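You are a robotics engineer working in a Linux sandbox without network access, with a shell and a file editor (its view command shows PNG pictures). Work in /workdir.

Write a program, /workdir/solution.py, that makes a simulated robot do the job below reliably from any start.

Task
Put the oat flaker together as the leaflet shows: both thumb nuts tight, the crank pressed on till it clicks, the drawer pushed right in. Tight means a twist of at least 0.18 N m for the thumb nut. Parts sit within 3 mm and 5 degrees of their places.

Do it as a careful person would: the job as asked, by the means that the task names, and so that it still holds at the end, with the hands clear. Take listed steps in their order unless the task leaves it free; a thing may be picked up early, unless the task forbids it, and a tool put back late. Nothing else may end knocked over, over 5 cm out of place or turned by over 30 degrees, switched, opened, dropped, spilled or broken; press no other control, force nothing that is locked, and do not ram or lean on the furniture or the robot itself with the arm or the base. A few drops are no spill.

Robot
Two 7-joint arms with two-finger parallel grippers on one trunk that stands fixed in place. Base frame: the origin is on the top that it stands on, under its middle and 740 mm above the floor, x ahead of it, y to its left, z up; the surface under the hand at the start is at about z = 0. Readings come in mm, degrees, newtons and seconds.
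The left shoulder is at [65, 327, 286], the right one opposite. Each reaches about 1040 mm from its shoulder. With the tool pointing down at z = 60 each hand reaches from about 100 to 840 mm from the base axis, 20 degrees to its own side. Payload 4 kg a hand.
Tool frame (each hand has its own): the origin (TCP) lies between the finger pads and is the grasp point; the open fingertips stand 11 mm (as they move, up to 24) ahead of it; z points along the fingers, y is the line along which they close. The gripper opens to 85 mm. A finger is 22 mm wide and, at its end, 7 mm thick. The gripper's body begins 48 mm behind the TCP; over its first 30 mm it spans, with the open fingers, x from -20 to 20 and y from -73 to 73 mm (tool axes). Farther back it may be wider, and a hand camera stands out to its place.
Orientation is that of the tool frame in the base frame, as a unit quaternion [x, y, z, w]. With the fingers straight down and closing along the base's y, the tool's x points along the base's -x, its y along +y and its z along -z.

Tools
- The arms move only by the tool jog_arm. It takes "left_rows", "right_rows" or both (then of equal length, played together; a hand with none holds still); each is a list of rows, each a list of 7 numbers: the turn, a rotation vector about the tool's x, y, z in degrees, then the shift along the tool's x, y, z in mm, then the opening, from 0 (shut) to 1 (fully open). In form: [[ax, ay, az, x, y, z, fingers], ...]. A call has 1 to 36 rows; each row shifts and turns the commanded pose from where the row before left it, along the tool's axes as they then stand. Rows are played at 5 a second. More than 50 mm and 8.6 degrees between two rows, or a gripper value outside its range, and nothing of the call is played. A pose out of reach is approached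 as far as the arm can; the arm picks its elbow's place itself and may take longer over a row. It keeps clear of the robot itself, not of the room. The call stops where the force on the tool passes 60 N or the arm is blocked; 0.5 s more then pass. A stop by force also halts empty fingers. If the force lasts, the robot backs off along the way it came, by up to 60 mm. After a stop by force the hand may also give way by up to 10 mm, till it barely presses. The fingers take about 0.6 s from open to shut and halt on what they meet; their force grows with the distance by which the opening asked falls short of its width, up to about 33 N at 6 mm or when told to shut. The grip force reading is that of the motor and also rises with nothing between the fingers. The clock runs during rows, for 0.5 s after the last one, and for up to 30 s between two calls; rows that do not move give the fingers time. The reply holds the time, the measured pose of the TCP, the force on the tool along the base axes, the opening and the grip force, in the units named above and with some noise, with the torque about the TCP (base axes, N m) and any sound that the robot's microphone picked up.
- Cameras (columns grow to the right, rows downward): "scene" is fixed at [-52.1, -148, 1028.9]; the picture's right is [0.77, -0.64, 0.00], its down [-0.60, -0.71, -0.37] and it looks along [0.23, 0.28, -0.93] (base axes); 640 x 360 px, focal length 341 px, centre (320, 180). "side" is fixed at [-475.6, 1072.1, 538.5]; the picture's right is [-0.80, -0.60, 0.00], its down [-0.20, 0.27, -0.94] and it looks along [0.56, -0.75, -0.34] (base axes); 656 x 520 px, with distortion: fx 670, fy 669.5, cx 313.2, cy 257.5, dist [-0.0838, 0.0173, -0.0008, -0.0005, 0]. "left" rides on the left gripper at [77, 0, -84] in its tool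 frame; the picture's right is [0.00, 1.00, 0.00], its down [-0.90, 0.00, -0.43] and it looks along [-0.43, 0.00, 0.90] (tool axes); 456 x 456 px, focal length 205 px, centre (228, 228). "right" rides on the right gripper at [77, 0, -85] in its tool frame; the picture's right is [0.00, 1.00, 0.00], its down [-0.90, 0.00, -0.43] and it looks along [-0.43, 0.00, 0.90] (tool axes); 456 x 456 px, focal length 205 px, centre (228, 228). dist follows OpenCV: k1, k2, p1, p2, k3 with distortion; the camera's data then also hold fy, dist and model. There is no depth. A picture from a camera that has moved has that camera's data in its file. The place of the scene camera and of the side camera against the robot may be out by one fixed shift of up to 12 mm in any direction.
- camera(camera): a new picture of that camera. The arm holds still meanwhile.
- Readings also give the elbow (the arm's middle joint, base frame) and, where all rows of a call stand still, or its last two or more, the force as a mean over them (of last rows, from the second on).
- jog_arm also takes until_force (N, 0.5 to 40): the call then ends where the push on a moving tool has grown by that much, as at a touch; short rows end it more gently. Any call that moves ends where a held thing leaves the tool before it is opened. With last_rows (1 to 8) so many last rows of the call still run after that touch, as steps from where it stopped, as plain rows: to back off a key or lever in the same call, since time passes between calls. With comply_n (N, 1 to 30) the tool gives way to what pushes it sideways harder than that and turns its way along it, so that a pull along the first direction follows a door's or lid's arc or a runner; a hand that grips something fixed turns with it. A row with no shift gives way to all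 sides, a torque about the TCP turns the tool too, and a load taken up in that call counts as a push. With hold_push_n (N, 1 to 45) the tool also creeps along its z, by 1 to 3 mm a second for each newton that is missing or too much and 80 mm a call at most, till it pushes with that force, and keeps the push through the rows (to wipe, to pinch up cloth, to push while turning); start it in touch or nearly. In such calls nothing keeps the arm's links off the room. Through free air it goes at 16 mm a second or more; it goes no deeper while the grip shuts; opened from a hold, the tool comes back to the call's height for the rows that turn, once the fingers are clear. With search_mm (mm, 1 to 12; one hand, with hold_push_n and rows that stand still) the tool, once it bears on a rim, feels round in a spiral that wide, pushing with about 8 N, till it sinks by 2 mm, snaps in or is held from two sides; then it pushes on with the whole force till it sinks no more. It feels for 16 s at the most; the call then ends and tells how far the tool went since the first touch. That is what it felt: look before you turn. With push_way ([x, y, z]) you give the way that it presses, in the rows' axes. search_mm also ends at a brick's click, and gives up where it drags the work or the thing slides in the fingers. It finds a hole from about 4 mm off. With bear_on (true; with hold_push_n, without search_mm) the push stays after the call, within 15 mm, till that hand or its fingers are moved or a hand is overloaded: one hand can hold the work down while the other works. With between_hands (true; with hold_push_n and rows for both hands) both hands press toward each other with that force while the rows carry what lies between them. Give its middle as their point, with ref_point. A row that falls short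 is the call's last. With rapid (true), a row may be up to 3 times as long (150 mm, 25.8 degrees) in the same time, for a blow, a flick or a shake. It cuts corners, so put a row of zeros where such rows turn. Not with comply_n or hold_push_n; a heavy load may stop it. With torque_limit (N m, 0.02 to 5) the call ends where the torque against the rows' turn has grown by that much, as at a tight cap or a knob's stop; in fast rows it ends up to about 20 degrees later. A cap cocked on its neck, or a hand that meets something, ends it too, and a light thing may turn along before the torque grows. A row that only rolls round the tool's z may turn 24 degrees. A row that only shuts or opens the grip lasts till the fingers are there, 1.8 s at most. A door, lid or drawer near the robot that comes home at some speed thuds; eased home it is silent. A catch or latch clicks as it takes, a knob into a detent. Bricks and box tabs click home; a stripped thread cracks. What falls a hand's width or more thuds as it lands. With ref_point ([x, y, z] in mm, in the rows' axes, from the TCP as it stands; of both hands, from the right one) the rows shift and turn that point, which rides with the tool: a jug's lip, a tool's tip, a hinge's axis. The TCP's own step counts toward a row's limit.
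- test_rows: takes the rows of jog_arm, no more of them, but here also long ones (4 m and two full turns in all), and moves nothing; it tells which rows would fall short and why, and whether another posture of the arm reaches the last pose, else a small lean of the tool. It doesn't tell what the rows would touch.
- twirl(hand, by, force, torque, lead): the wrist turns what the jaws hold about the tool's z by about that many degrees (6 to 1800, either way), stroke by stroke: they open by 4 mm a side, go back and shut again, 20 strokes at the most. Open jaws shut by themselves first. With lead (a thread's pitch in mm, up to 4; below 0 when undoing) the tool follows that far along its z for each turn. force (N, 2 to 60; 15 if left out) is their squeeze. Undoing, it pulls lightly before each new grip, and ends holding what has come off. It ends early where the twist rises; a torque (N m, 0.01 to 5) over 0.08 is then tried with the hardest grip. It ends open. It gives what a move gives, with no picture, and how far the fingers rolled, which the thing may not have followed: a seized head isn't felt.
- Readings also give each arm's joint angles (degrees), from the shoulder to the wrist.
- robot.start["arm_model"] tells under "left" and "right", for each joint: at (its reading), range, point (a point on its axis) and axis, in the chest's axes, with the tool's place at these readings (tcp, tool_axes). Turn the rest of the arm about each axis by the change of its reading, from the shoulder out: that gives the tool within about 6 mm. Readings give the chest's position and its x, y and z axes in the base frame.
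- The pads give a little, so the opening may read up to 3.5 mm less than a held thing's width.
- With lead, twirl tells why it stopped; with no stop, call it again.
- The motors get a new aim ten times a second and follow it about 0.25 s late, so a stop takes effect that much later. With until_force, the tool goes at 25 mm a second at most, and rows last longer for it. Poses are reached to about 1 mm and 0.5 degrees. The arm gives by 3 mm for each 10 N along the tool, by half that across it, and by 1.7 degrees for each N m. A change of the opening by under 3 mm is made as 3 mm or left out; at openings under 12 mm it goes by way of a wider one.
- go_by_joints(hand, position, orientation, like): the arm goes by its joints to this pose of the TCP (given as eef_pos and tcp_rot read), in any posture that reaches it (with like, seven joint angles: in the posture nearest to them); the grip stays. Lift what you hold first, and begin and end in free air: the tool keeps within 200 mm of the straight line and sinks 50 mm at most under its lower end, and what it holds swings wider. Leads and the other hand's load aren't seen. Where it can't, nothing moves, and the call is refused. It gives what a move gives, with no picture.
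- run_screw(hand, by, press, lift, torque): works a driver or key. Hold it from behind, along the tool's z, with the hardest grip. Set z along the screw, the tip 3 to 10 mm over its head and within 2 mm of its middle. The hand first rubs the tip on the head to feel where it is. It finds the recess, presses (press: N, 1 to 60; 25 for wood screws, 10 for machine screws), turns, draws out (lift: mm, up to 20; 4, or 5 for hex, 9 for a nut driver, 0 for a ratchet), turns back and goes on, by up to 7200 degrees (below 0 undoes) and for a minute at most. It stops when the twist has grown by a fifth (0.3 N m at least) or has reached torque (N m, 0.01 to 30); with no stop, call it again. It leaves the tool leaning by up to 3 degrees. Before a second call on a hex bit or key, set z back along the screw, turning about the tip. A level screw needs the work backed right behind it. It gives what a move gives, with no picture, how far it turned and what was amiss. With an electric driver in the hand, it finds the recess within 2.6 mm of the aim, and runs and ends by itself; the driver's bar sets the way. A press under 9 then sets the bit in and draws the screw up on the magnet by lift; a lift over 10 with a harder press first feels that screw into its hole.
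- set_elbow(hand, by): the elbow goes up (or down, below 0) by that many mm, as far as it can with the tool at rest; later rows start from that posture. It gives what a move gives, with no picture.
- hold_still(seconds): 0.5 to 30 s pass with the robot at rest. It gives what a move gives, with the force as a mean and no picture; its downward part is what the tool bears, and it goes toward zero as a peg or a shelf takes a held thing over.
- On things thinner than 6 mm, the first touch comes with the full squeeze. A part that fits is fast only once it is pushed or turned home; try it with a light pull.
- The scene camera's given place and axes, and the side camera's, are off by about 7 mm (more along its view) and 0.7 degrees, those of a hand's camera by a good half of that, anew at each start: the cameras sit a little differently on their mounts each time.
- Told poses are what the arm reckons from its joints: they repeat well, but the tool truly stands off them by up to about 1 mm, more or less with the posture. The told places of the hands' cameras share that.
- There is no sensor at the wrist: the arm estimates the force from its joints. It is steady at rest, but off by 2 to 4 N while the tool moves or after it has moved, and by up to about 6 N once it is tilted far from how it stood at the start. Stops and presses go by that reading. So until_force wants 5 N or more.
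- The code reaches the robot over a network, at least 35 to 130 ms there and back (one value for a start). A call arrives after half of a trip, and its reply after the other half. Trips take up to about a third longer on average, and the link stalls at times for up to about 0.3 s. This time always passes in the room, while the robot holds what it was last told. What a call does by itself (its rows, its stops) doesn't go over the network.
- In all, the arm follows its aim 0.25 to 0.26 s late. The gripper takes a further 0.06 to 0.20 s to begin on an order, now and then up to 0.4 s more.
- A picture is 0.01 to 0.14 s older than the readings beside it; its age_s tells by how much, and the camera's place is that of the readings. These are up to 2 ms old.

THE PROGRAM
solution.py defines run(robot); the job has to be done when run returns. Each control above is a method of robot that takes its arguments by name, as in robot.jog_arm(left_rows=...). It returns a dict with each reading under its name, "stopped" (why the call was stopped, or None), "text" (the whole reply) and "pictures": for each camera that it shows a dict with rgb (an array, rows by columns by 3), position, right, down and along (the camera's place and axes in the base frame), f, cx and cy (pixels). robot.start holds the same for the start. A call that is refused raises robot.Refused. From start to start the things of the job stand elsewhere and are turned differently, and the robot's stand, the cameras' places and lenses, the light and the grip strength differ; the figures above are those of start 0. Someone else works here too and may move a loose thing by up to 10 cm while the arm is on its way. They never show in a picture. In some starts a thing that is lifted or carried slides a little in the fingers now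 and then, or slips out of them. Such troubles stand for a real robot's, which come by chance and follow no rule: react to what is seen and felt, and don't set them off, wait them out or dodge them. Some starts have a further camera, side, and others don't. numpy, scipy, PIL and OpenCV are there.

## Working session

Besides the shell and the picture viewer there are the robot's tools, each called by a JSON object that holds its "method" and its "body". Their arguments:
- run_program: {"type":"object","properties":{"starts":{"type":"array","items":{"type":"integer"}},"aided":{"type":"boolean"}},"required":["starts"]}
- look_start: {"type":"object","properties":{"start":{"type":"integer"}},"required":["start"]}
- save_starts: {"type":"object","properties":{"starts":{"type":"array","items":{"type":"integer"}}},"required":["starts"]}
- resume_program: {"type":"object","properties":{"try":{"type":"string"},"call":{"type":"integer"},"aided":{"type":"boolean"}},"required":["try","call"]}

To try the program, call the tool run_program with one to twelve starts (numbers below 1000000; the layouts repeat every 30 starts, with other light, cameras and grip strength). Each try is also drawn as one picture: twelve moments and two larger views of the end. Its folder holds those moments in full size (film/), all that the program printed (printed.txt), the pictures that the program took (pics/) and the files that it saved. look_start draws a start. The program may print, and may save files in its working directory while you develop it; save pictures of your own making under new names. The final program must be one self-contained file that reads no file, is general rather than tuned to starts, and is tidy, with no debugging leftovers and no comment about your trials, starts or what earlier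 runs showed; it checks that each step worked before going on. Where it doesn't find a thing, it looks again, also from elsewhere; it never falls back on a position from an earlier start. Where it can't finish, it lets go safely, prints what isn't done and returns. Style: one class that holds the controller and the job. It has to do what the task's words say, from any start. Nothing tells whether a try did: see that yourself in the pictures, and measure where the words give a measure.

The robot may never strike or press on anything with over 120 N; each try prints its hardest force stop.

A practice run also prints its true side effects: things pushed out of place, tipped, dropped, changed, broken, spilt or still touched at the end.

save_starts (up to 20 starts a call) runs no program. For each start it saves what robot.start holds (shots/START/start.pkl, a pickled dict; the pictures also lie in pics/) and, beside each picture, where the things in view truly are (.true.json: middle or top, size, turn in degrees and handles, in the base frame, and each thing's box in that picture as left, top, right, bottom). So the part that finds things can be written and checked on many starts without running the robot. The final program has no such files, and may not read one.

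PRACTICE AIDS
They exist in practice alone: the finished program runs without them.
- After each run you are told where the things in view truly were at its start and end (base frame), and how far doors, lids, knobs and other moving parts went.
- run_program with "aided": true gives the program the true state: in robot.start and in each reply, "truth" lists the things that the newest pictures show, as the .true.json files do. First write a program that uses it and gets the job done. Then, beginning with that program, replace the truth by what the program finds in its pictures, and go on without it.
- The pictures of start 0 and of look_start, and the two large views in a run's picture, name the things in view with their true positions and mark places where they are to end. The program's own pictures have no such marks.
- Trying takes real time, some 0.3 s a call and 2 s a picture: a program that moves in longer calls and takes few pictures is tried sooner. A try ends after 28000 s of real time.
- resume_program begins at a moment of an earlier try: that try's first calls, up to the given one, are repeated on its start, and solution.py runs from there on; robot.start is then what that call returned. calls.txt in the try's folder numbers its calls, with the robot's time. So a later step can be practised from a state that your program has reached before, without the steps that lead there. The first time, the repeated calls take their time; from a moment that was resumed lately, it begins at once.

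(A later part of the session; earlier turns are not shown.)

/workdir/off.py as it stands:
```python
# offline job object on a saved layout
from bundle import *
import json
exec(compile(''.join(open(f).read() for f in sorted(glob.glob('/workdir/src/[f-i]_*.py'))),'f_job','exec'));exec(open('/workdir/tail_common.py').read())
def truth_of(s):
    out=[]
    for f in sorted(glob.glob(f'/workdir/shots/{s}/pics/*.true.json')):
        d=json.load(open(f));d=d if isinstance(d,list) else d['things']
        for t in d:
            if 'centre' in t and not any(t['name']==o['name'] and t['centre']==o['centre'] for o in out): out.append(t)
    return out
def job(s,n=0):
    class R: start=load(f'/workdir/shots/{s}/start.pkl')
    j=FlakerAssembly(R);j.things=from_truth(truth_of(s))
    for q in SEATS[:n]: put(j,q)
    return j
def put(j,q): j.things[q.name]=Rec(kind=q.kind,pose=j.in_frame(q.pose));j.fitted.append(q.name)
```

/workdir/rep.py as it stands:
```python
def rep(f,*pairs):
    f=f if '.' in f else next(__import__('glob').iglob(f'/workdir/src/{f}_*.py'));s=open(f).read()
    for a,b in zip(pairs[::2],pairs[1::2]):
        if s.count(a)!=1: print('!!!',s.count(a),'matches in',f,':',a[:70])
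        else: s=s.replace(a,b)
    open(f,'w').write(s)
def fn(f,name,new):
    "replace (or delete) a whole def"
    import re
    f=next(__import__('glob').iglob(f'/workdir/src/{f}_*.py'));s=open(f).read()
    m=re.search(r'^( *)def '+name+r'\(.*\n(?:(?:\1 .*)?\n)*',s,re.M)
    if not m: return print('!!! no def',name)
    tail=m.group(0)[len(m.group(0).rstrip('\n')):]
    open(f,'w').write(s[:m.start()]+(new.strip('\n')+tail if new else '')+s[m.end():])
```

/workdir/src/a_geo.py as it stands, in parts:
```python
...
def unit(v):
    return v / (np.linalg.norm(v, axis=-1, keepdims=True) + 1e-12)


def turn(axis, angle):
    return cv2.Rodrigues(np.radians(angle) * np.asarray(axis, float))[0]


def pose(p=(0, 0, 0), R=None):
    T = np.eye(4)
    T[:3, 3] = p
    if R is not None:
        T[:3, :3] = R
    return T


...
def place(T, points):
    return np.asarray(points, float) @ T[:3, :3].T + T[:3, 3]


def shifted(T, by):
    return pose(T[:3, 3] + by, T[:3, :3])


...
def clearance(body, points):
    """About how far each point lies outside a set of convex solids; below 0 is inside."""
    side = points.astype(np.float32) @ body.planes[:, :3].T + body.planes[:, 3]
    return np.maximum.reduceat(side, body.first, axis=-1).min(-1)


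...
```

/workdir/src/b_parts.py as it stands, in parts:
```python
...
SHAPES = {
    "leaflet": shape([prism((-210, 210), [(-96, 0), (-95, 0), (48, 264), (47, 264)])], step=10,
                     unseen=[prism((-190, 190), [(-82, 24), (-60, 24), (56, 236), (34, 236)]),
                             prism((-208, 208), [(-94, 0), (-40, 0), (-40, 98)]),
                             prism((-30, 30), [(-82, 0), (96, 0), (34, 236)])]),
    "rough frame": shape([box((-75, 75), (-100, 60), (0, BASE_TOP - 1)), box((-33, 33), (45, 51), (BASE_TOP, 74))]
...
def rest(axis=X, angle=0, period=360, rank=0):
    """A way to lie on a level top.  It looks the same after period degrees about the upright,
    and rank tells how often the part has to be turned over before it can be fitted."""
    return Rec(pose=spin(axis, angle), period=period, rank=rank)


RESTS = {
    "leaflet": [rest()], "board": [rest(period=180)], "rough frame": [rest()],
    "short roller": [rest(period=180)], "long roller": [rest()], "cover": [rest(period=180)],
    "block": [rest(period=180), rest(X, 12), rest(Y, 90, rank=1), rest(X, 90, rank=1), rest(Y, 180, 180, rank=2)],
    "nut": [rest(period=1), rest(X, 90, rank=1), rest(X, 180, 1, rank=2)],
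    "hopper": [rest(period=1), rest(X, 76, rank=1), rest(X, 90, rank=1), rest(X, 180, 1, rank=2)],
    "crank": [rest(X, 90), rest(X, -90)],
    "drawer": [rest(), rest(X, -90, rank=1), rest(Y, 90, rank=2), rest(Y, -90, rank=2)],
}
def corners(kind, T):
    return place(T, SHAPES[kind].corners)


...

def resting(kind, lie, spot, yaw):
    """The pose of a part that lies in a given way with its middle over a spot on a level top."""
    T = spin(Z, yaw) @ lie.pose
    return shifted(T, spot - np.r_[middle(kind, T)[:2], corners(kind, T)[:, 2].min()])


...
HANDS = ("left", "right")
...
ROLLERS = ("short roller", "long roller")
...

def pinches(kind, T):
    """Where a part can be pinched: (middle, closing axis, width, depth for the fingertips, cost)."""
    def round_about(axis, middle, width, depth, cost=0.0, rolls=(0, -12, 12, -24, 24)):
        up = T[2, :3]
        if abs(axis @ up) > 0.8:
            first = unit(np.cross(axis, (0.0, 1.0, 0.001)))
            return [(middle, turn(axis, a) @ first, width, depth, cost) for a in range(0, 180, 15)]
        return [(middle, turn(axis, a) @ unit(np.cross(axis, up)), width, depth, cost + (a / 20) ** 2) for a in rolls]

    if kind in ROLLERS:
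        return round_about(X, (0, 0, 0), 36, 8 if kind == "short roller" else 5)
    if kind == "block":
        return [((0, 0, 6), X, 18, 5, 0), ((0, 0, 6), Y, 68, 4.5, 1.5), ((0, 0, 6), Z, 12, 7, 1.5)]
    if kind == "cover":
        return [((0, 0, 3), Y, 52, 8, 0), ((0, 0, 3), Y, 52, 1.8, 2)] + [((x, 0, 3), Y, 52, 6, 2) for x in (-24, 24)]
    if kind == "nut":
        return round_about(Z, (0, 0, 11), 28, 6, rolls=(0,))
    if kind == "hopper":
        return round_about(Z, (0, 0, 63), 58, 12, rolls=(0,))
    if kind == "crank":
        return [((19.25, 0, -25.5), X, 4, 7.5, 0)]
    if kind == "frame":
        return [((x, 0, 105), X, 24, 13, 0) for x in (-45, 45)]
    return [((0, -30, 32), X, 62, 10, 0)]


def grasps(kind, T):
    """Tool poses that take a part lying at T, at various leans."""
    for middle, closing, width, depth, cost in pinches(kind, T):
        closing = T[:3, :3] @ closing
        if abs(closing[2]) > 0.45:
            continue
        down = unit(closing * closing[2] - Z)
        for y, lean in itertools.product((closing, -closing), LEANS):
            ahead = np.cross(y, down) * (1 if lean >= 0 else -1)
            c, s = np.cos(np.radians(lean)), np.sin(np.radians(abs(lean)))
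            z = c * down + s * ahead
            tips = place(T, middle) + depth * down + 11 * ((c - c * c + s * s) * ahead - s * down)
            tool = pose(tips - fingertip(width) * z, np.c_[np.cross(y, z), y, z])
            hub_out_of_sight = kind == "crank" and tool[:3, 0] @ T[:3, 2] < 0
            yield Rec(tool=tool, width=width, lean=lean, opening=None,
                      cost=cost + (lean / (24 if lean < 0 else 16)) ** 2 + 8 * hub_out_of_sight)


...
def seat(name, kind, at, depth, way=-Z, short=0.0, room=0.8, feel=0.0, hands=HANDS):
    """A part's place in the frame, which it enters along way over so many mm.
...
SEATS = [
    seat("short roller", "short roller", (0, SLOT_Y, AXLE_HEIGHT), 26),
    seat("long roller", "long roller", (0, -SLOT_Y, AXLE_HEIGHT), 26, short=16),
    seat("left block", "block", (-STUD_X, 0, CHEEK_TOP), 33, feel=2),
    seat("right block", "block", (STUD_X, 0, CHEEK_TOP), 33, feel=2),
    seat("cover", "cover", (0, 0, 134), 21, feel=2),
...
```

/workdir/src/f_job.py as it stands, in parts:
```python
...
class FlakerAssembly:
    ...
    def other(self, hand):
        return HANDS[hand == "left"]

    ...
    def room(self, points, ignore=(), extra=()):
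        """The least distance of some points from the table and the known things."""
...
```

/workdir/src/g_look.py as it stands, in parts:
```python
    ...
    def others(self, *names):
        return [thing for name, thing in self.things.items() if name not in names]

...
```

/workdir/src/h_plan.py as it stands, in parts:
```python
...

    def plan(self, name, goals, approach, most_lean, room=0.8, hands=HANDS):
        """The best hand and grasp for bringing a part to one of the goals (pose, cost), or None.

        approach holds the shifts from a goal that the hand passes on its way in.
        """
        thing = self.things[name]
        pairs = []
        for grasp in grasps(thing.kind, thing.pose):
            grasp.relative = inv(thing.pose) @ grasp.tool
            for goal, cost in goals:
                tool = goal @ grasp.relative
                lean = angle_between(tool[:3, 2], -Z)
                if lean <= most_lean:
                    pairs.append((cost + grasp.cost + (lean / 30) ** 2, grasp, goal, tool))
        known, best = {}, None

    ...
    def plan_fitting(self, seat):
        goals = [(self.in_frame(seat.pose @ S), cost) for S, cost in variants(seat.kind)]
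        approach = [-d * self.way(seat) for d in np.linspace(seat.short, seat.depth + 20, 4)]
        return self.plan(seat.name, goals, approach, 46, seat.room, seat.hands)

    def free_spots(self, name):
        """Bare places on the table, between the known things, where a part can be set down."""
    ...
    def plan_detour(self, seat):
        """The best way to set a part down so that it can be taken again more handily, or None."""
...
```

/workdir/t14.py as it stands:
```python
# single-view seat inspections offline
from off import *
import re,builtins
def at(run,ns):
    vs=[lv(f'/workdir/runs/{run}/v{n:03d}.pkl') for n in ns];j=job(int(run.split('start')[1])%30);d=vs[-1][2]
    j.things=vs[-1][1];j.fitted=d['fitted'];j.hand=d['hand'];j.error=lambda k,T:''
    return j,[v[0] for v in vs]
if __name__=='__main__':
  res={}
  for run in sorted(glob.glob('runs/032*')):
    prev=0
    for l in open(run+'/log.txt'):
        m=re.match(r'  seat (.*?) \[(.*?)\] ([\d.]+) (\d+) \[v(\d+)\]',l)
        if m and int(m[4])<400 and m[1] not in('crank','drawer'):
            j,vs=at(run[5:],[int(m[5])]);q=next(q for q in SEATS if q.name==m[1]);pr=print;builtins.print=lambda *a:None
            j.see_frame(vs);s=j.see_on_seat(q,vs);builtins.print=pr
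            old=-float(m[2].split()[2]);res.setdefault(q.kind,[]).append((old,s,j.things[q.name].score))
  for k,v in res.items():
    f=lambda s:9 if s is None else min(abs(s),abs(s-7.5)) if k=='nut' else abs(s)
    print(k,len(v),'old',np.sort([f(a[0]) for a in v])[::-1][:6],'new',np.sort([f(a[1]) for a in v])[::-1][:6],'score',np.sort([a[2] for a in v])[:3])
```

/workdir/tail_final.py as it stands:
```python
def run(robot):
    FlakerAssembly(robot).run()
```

```bash
cd /workdir; grep -n "slipped" -B3 -A22 runs/034_start117/log.txt | cut -c1-170 | head -34; echo; grep -n "left nut slipped" -B2 -A22 runs/034_start121/log.txt | grep -v "  frame\|  held\|twirl" | cut -c1-170; grep -n "no way" -B12 -A22 runs/034_start121/log.txt | grep -v "  frame\|  held\|twirl"| cut -c1-170; grep -n "missed" -B3 -A5 runs/034_start93/log.txt | cut -c1-170
```

```text
39-== plan left block [('right', 1.1, 0), None] 355.9
40-  lying left block [ 0.1   1.08  0.18  0.05 -0.02 -0.01] 0.87 of 0.7 [v54] err [0.5 0.2 1. ] tilt 0.5/0
41-picked left block right lean 0 width 18.0 [ 71.4  39.5  -1.7 105.5   2.5  35.4 -49.7]
42:Setback with the left block: the left block slipped out of the fingers
43-  stock hopper 0.47 [v58] err [-0.1  0.3  1.5] tilt 0.5/0
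44-  stock left block 0.58 [v58] err [-0.6 -0.4  1.5] tilt 89.6/90
45-== plan left block [None, ('right', 2.8, 0)] 414.1
46-  lying left block [ 0.56 -0.28 -0.08  0.13 -0.4   0.31] 0.83 of 0.58 [v60] err [-0.  -0.7  1.4] tilt 89.5/90
47-picked left block right lean 0 width 11.9 [ 73.6  42.8  -2.7 102.2   3.5  34.5 115.5]
48-  held [ 0.28 -0.36  0.88 -0.61  0.15  0.18] 0.65 100 [v61] err [-0.6 -0.6  0.4] tilt 89.4/90
49-== plan left block [None, ('right', 1.5, 0)] 464.8
50-  lying left block [ 0.13  0.22  0.12 -0.28  0.08  0.45] 0.69 of 0.58 [v63] err [-0.5 -0.1  0.7] tilt 90.1/90
51-picked left block right lean 0 width 68.0 [ 57.3  46.2  27.6 102.  -30.5  39.5  47.6]
52-  held [ 0.32 -0.3  -0.24 -0.08 -0.1  -0.01] 0.62 188 [v64] err [-0.9  0.2  0.9] tilt 89.9/90
53-== plan left block [None, ('right', 1.5, 0)] 489.1
54-  lying left block [ 0.75 -0.21 -0.01  0.07 -0.22 -0.17] 0.74 of 0.58 [v66] err [-0.4 -0.2  1.2] tilt 89.8/90
55-picked left block right lean 0 width 11.9 [ 69.4  52.2  49.8 102.8 -51.4  50.6 -25.3]
56-  held [-0.9  -0.22  1.21 -0.26 -1.15 -0.04] 0.74 97 [v67] err [-0.5  0.1 -0.4] tilt 90.5/90
57-== plan left block [None, ('right', 1.5, 0)] 513.3
58-  lying left block [ 0.13 -0.59  0.23  0.25  0.04 -0.03] 0.8 of 0.58 [v69] err [-0.8 -0.2  0.8] tilt 89.9/90
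59-picked left block right lean 0 width 11.9 [ 42.8  43.    6.2 101.6  -7.4  35.7 117.3]
60-  held [-0.59 -0.31  0.29 -0.12 -0.68  0.03] 0.63 94 [v70] err [ 0.8 -0.3  0.6] tilt 89.8/89
61-== plan left block [None, ('right', 1.5, 0)] 539.9
62-  lying left block [-0.5   0.58  0.15  0.15  0.18  0.2 ] 0.75 of 0.58 [v72] err [-0.4 -0.3  0.7] tilt 89.9/90
63-picked left block right lean 0 width 11.9 [ 68.3  51.1  47.3 102.8 -49.4  49.3 -26.7]
64-  held [ 0.07  0.03  0.16 -0.23 -0.24  0.11] 0.79 93 [v73] err [0.  0.3 0.2] tilt 90.3/90

67-  lying left nut [-0.12 -0.26  0.26 -0.28  0.09 -5.98] 0.74 of 0.83 [v59] err [-0.6  0.1 -2. ] tilt 0.1/0
68-picked left nut right lean -20 width 27.2 [ 10.5  33.2   3.  136.9  -0.8  29.7   4.4]
69:Setback with the left nut: the left nut slipped out of the fingers
70-  stock one board 0.79 [v63] err [  0.3  -0.6 -12.3] tilt 0.4/0
71-  stock hopper 0.71 [v63] err [-1.1  0.1 -1.3] tilt 0.2/0
72-  stock crank 0.66 [v63] err [-0.5 -0.2 -0.4] tilt 90.1/90
73-  stock left nut 0.79 [v63] err [-0.1 -0.8 -1.9] tilt 0.3/0
74-  stock right nut 0.79 [v63] err [ 0.3 -0.1 -1.5] tilt 0.2/0
75-== plan left nut [('left', 3.6, -10), None] 464.3
76-  lying left nut [ 2.26  0.64  0.25 -0.13  0.33  0.05] 0.74 of 0.79 [v65] err [ 2.2 -0.1 -1.6] tilt 0.7/0
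77-picked left nut left lean -10 width 27.2 [ 62.4  65.1 -31.6  56.   20.5  64.4 -97.2]
78:Setback with the left nut: the left nut slipped out of the fingers
79-  stock one board 0.74 [v69] err [  0.7  -0.8 -12. ] tilt 0.5/0
80-  stock drawer 0.58 [v69] err [ 1.9 -0.5 -2.4] tilt 0.4/0
81-  stock hopper 0.65 [v69] err [-0.4  0.  -1.7] tilt 0.2/0
82-  stock crank 0.59 [v69] err [ 1.9  0.2 -1.4] tilt 90.0/90
83-  stock left nut 0.71 [v69] err [ 0.9  0.7 -1.4] tilt 0.4/0
84-  stock right nut 0.43 [v69] err [-0.5 -5.4 -6.1] tilt 90.0/39
85-== plan left nut [('right', 2.0, -20), None] 540.2
86-  lying left nut [-1.64 -0.25 -0.71  0.4  -0.13 -6.01] 0.76 of 0.71 [v71] err [-0.8  0.4 -2.1] tilt 0.0/0
87-picked left nut right lean -20 width 28.0 [  8.1  33.3   7.7 137.  -11.6  30.7   6.2]
92-  insert left 15.5 off [-0.18 -0.29 15.53] [ 0.1 -2.7  2.8] True
93-  search: stopped in row 3 (right hand): it sank and bears again, or is held from two sides; the commanded pose is now the measured one [-2.18  0.21  6.93  0.29 -0.38 
95-  seat left nut [-0.    0.02 -7.24] 0.81 144 [v74] err [-1.4  0.1 -2. ] tilt 1.2/0
103-  seat left nut [0.04 0.03 0.28] 0.75 143 [v76] err [-0.5 -0.1 -1.3] tilt 1.2/0
104-  stock one board 0.85 [v88] err [ -0.7   0.2 -21. ] tilt 0.6/0
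105-  stock other board 0.76 [v88] err [ -0.7  -1.2 -12.2] tilt 1.0/0
106-  stock drawer 0.71 [v88] err [-0.1 -0.9 -2.4] tilt 0.3/0
107-  stock hopper 0.58 [v88] err [-1.4 -0.3 -1.9] tilt 0.4/0
108-  stock crank 0.72 [v88] err [ 1.  -0.5 -1.1] tilt 90.0/90
109-  stock right nut 0.65 [v88] err [ 0.5 -1.9 -2.7] tilt 27.4/39
110-  stock other board 0.7 [v92] err [  0.6  -1.  -12.6] tilt 0.6/0
111-  stock drawer 0.62 [v92] err [ 2.  -0.6 -2.4] tilt 0.3/0
112-  stock crank 0.59 [v92] err [ 1.3 -0.1 -1.4] tilt 89.7/90
113-  stock right nut 0.67 [v92] err [ 0.5 -0.4 -0.8] tilt 39.7/39
114-== plan right nut [None, None] 976.9
115:Setback with the right nut: there is no way to take hold of the right nut
116-  stock other board 0.69 [v96] err [  0.6  -1.  -12.8] tilt 0.2/0
117-  stock drawer 0.61 [v96] err [ 1.6 -1.3 -4.5] tilt 0.2/0
118-  stock crank 0.62 [v96] err [ 1.4 -0.6 -2.2] tilt 89.7/90
119-  stock right nut 0.7 [v96] err [ 0.7 -0.4 -1.5] tilt 39.9/39
120-== plan right nut [('right', 10.5, 45), ('right', 10.5, 45)] 1044.2
121-  lying right nut [-0.75  1.31  0.66  0.12  0.1  -1.  ] 0.84 of 0.7 [v98] err [-0.2  0.9 -0.9] tilt 40.0/39
122-picked right nut right lean 45 width 28.5 [-62.1  51.4 -25.2 137.4  -1.5  35.2 153. ]
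127-  insert left 7.8 off [ 0.09 -0.4   7.78] [ 0.3 -1.   1.6] True
129-  seat right nut [-0.03  0.02 -7.27] 0.68 142 [v101] err [-0.5 -0.3 -2.1] tilt 0.9/0
137-  seat right nut [ 0.01 -0.02  0.13] 0.67 142 [v103] err [-0.2 -0.6 -1.5] tilt 1.6/0
107-== plan hopper [('right', 0.2, 0), None] 894.5
108-  lying hopper [ 0.54  0.55 -0.39 -0.11 -0.14 -5.99] 0.49 of 0.44 [v75] err [-0.8 -0.5  1. ] tilt 0.1/0
109-picked hopper right lean 0 width 11.2 [ 29.9  36.2 -15.2 104.3  14.9  39.6  40.2]
110:Setback with the hopper: the fingers missed the hopper
111-  stock hopper 0.59 [v79] err [-0.6 -0.9  0.3] tilt 77.0/77
112-== plan hopper [('right', 5.7, -36), None] 927.2
113-  lying hopper [-0.45  0.79  0.   -0.01  0.28  0.14] 0.73 of 0.59 [v81] err [-1.  -0.2  0.5] tilt 76.7/77
114-picked hopper right lean -36 width 56.8 [ 44.3  43.7 -16.4 123.7 106.   39.6  28.4]
115-  held [ 0.45 -0.06 -0.39 -0.1   0.27 -0.09] 0.79 121 [v82] err [-0.5  0.4  1.5] tilt 0.2/0
```

```bash
cd /workdir && python - <<'E'
from rep import *
rep('b','''"nut": [rest(period=1), rest(X, 90, rank=1),''','''"nut": [rest(period=1), rest(X, 40, rank=1), rest(X, 90, rank=1),''',
'''rest(Y, 90, rank=2), rest(Y, -90, rank=2)],''','''rest(Y, 90, rank=2), rest(Y, -90, rank=2), rest(X, 180, rank=2)],''')
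E
cat > mc.py <<'E'
# python mc.py seed n [kinds..]: planner chains for parts dropped at random
from off import *
import collections
seed,n=int(sys.argv[1]),int(sys.argv[2]);kinds=sys.argv[3:]
res=collections.defaultdict(list)
def drop(kind,li,k):
    rng=np.random.default_rng([seed,li,k,len(kind)])
    while True:
        s=int(rng.integers(30));i=int(rng.choice([i for i,q in enumerate(SEATS) if q.kind==kind]));q=SEATS[i]
        if s in(20,22,27): continue
        j=job(s,i)
        if q.name not in j.things or 'leaflet' not in j.things: continue
        a,b=j.things[q.name].pose[:3,3],j.things['frame'].pose[:3,3]
        p=a+(b-a)*max(rng.uniform(-0.6,1),0)+rng.normal(0,35,3);p[2]=0
        for t in j.things.values():
            if t.kind=='board' and (abs(place(inv(t.pose),p)[:2])<(110,100)).all(): p[2]=8
        T=resting(kind,RESTS[kind][li],p,rng.uniform(0,360))
        pts=place(T,SHAPES[kind].points)
        if all(clearance(SHAPES[t.kind].body,place(inv(t.pose),pts)).min()>-0.5 for t in j.others(q.name)) and j.room(pts+2*Z,list(j.things))>-10:
            j.things[q.name].pose=T;return s,j,q
def chain(j,q):
    txt=''
    for k in range(5):
        o=j.plan_fitting(q);d=j.plan_detour(q) if o is None or o.cost>6 else None
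        if d and (o is None or d.cost+2<o.cost):
            txt+=f'[{d.cost:.0f}]';j.things[q.name].pose=shifted(d.goal,-corners(q.kind,d.goal)[:,2].min()*Z)
        else: break
    return txt+('NONE' if o is None else f'{o.cost:.0f}')
if __name__=='__main__':
  for kind in kinds:
    kind,_,only=kind.replace('_',' ').partition(':')
    for li in map(int,only) if only else range(len(RESTS[kind])):
        t0=time.time();out=[]
        for k in range(n):
            s,j,q=drop(kind,li,k);p=place(inv(j.things['frame'].pose),j.things[q.name].pose[:3,3]);w=j.things[q.name].pose[:2,3];c=chain(j,q)
            out.append(c+(f'(#{k} f{p[0]:.0f},{p[1]:.0f} w{w[0]:.0f},{w[1]:.0f})' if 'NONE' in c else ''))
        print(kind,li,f'{sum("NONE" in o for o in out)}/{n}',' '.join(o for o in out if 'NONE' in o),f'{(time.time()-t0)/n:.0f}s',flush=True)
E
export OMP_NUM_THREADS=1 OPENBLAS_NUM_THREADS=1; timeout 570 python mc.py 1 10 block short_roller long_roller cover crank > tmp/o1 & timeout 570 python mc.py 1 10 nut hopper drawer:01 > tmp/o2; wait; cat tmp/o1 tmp/o2
```

```text
block 0 0/10  0s
block 1 0/10  0s
block 2 0/10  3s
block 3 0/10  4s
block 4 3/10 [1][1][1][1][1]NONE(#2 f-151,-60 w283,232) [0][13][2][2][2]NONE(#7 f-7,104 w436,142) NONE(#8 f-116,74 w403,172) 4s
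short roller 0 3/10 NONE(#5 f-157,-49 w319,224) NONE(#7 f-146,-55 w309,311) NONE(#8 f-179,45 w335,389) 4s
long roller 0 0/10  0s
cover 0 0/10  2s
crank 0 1/10 NONE(#9 f431,83 w331,-329) 8s
crank 1 2/10 NONE(#4 f450,115 w352,-344) NONE(#5 f282,51 w262,-204) 7s
nut 0 1/10 NONE(#8 f122,-29 w230,-88) 1s
nut 1 3/10 NONE(#1 f290,-54 w219,-209) NONE(#7 f135,-29 w291,57) NONE(#9 f99,27 w368,-46) 2s
nut 2 2/10 [0][0][0][0][0]NONE(#3 f124,70 w332,-61) [0][0][0][0][0]NONE(#6 f217,-54 w302,-92) 7s
nut 3 10/10 NONE(#0 f109,5 w267,-82) NONE(#1 f292,-14 w297,-107) NONE(#2 f302,105 w366,-257) NONE(#3 f297,-105 w233,-167) NONE(#4 f308,86 w346,-259) NONE(#5 f301,66 w327,-214) NONE(#6 f337,-41 w253,-287) NONE(#7 f378,43 w281,-308) NONE(#8 f269,-88 w262,-221) NONE(#9 f346,-182 w198,-186) 4s
hopper 0 0/10  0s
hopper 1 1/10 NONE(#1 f92,111 w426,30) 3s
hopper 2 0/10  4s
hopper 3 2/10 NONE(#7 f-7,-28 w251,189) NONE(#8 f81,21 w388,37) 5s
drawer 0 0/10  0s
drawer 1 1/10 [5][1][1][1][1]NONE(#2 f380,-100 w190,-322) 5s
```

```bash
cd /workdir && python - <<'E'
from rep import *
rep('b','''rest(X, 40, rank=1), rest(X, 90, rank=1),''','''rest(X, 90, rank=1), rest(X, 40, rank=1),''')
fn('b','pinches','''
def pinches(kind, T):
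    """Where a part can be pinched: (middle, closing axis, width, depth for the fingertips, cost).

    Returns those that serve for fitting it, and those that only serve for moving it about.
    """
    up = T[2, :3]

    def round_about(axis, middle, width, depth, cost=0.0, rolls=(0, -12, 12, -24, 24)):
        if abs(axis @ up) > 0.8:
            first = unit(np.cross(axis, (0.0, 1.0, 0.001)))
            return [(middle, turn(axis, a) @ first, width, depth, cost) for a in range(0, 180, 15)]
        return [(middle, turn(axis, a) @ unit(np.cross(axis, up)), width, depth, cost + (a / 20) ** 2) for a in rolls]

    if kind in ROLLERS:
        return round_about(X, (0, 0, 0), 36, 8 if kind == "short roller" else 5), [(11 * up, X, 61, 5.5, 2)]
    if kind == "block":
        return ([((0, 0, 6), X, 18, 5, 0), ((0, 0, 6), Y, 68, 4.5, 1.5)],
                [((0, 0, 6), Z, 12, 7, 1.5)] + [((0, y, 6), X, 18, 5, 3) for y in (-24, 24)])
    if kind == "cover":
        return [((x, 0, 3), Y, 52, depth, cost) for x, depth, cost in ((0, 8, 0), (0, 1.8, 2), (-24, 6, 2), (24, 6, 2))], []
    if kind == "nut":
        return round_about(Z, (0, 0, 11), 28, 6), [((0, 0, 8.4), Z, 17, 6, 1)]
    if kind == "hopper":
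        return round_about(Z, (0, 0, 63), 58, 12), round_about(Z, (0, 0, 9.4), 38, 8, 3) * (abs(up[2]) < 0.5)
    if kind == "crank":
        return [((19.25, 0, -25.5), X, 4, 7.5, 0)], round_about(X, (40, 0, -60), 22, 6, 1)
    if kind == "frame":
        return [], [((x, 0, 105), X, 24, 13, 0) for x in (-45, 45)]
    return [((0, -30, 32), X, 62, 10, 0)], [((0, 20, 23), X, 62, 3, 3), ((28 * np.sign(up[0]), 0, 23), Z, 46, 18, 1)]
''')
rep('b','''def grasps(kind, T):
    """Tool poses that take a part lying at T, at various leans."""
    for middle, closing, width, depth, cost in pinches(kind, T):
''','''def grasps(kind, T, for_fitting=True):
    """Tool poses that take a part lying at T, at various leans."""
    firm, makeshift = pinches(kind, T)
    for middle, closing, width, depth, cost in firm if for_fitting else firm + makeshift:
''','''hub_out_of_sight = kind == "crank" and tool''','''hub_out_of_sight = for_fitting and kind == "crank" and tool''',
'''* (abs(up[2]) < 0.5)''','''if abs(up[2]) < 0.5 else []''')
rep('h','''    def plan(self, name, goals, approach, most_lean, room=0.8, hands=HANDS):''','''    def plan(self, name, goals, approach, most_lean, seat=None):''',
'''        approach holds the shifts from a goal that the hand passes on its way in.
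        """
        thing = self.things[name]
''','''        approach holds the shifts from a goal that the hand passes on its way in; seat is given if the goals lie on one.
        """
        thing = self.things[name]
        room, hands = (seat.room, seat.hands) if seat else (0.8, HANDS)
''','grasps(thing.kind, thing.pose):','grasps(thing.kind, thing.pose, seat is not None):','46, seat.room, seat.hands)','46, seat)')
fn('h','plan_detour','''
    def plan_set_down(self, name, lie, spots, onward=None):
        """The best way to set a part down so that it lies in a given way on one of the spots, or None.

        onward, if given, plans the part's next move, which must be possible from there.
        """
        thing, goals = self.things[name], []
        start = thing.pose
        falls = (0,) if lie is lie_of(thing) else (0, 4, 9)
        for spot, yaw in itertools.product(spots, range(0, 360, 30)):
            thing.pose = resting(thing.kind, lie, spot, yaw)
            if yaw < lie.period or lie.period > 1:
                after = onward(spot) if onward else Rec(cost=0)
            goals += [(shifted(thing.pose, fall * Z), after.cost + fall / 2) for fall in falls if after]
        thing.pose = start
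        return self.plan(name, goals, [d * Z for d in (0, 15, 50)], 61)

    def plan_detour(self, seat):
        """The best way to set a part down, turned over if need be, so that it can be taken again more handily."""
        def better(lie):
            return next(other for other in RESTS[seat.kind] if other.rank == max(lie.rank - 1, 0))

        def onward(spot):
            return self.plan_set_down(seat.name, better(lie), [spot]) if lie.rank else self.plan_fitting(seat)

        spots, now = self.free_spots(seat.name), lie_of(self.things[seat.name])
        for lie in [better(now), now][:1 + (now.rank > 0)]:
            option = self.plan_set_down(seat.name, lie, spots, onward)
            if option:
                return option
        return None
''')
rep('b','''def resting(kind''','''def lie_of(thing):
    """The way of lying that is nearest to a thing's pose."""
    def slant(up):
        return (np.hypot(*up[:2]), up[2]) if thing.kind in ("nut", "hopper") else (abs(up[0]), abs(up[1]), up[2])

    if thing.kind in ("nut", "hopper", "block"):
        return max(RESTS[thing.kind], key=lambda lie: np.dot(slant(lie.pose[2, :3]), slant(thing.pose[2, :3])))
    return max(RESTS[thing.kind], key=lambda lie: lie.pose[2, :3] @ thing.pose[2, :3])


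def resting(kind''')
E
export OMP_NUM_THREADS=1 OPENBLAS_NUM_THREADS=1; timeout 570 python mc.py 1 10 block:234 short_roller crank > tmp/o1 & timeout 570 python mc.py 1 10 nut hopper:13 drawer:1234 > tmp/o2; wait; cat tmp/o1 tmp/o2
```

```text
block 2 0/10  6s
block 3 0/10  8s
block 4 0/10  27s
short roller 0 0/10  3s
crank 0 1/10 NONE(#9 f431,83 w331,-329) 7s
crank 1 2/10 NONE(#4 f450,115 w352,-344) NONE(#5 f282,51 w262,-204) 6s
nut 0 1/10 NONE(#8 f122,-29 w230,-88) 1s
nut 1 1/10 NONE(#9 f96,27 w368,-43) 34s
nut 2 0/10  0s
```

```bash
cd /workdir && ls && wc -l src/*.py && cat build.sh
```

```text
__pycache__
b1.py
base.py
build.sh
bundle.py
crop.py
dev.py
geofit.py
geofit2.py
mc.py
meas.py
mont.py
off.py
ov.py
pics
pk.py
rep.py
runs
shots
solution.py
src
start0
state.py
t1.py
t10.py
t11.py
t12.py
t13.py
t14.py
t2.py
t3.py
t4.py
t5.py
t6.py
t7.py
t8.py
t9.py
tail_aided.py
tail_common.py
tail_dev.py
tail_final.py
tail_survey.py
tmp
top.py
off.py = offline job on saved layouts; t4.py N.. prints plan per seat. Crank is pinched by its handle (plate pinch collides with cover). Regrasp needed: drawer 1,20,22,23,27,28; long roller 27; block 13.
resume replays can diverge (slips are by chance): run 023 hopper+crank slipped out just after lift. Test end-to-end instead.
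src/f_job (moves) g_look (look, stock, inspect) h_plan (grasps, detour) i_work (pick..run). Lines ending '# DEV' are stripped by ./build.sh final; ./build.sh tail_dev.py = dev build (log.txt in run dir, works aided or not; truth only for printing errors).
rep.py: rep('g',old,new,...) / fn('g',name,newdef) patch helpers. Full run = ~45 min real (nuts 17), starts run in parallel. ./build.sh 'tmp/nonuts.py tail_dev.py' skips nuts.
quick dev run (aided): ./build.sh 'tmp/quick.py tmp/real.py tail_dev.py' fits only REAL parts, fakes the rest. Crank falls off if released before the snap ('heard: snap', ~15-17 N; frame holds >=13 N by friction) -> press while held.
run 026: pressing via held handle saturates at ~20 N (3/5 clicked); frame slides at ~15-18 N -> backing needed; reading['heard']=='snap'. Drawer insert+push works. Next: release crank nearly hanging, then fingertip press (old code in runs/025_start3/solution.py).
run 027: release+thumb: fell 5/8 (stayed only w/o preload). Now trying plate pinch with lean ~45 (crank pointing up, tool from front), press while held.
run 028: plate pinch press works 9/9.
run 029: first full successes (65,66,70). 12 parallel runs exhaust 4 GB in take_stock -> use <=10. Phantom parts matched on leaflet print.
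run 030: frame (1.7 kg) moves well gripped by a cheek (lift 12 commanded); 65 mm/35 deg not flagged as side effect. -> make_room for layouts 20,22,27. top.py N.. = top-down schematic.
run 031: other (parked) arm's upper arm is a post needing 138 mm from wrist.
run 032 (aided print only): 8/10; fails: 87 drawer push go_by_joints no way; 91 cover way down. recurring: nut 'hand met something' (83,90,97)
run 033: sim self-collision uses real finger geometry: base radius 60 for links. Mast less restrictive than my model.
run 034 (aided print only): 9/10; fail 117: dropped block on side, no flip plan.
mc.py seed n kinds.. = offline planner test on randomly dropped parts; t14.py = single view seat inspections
  213 src/a_geo.py
  300 src/b_parts.py
  200 src/c_vis.py
  143 src/d_find.py
  285 src/f_job.py
  263 src/g_look.py
  141 src/h_plan.py
  335 src/i_work.py
 1880 total
#!/bin/bash
# ./build.sh final | ./build.sh <tail files>
cd /workdir
if [ "$1" = final ]; then cat src/[a-i]_*.py tail_final.py | grep -v '# DEV$' > solution.py
else cat src/[a-i]_*.py tail_common.py $1 > solution.py; fi
python -m py_compile solution.py
```

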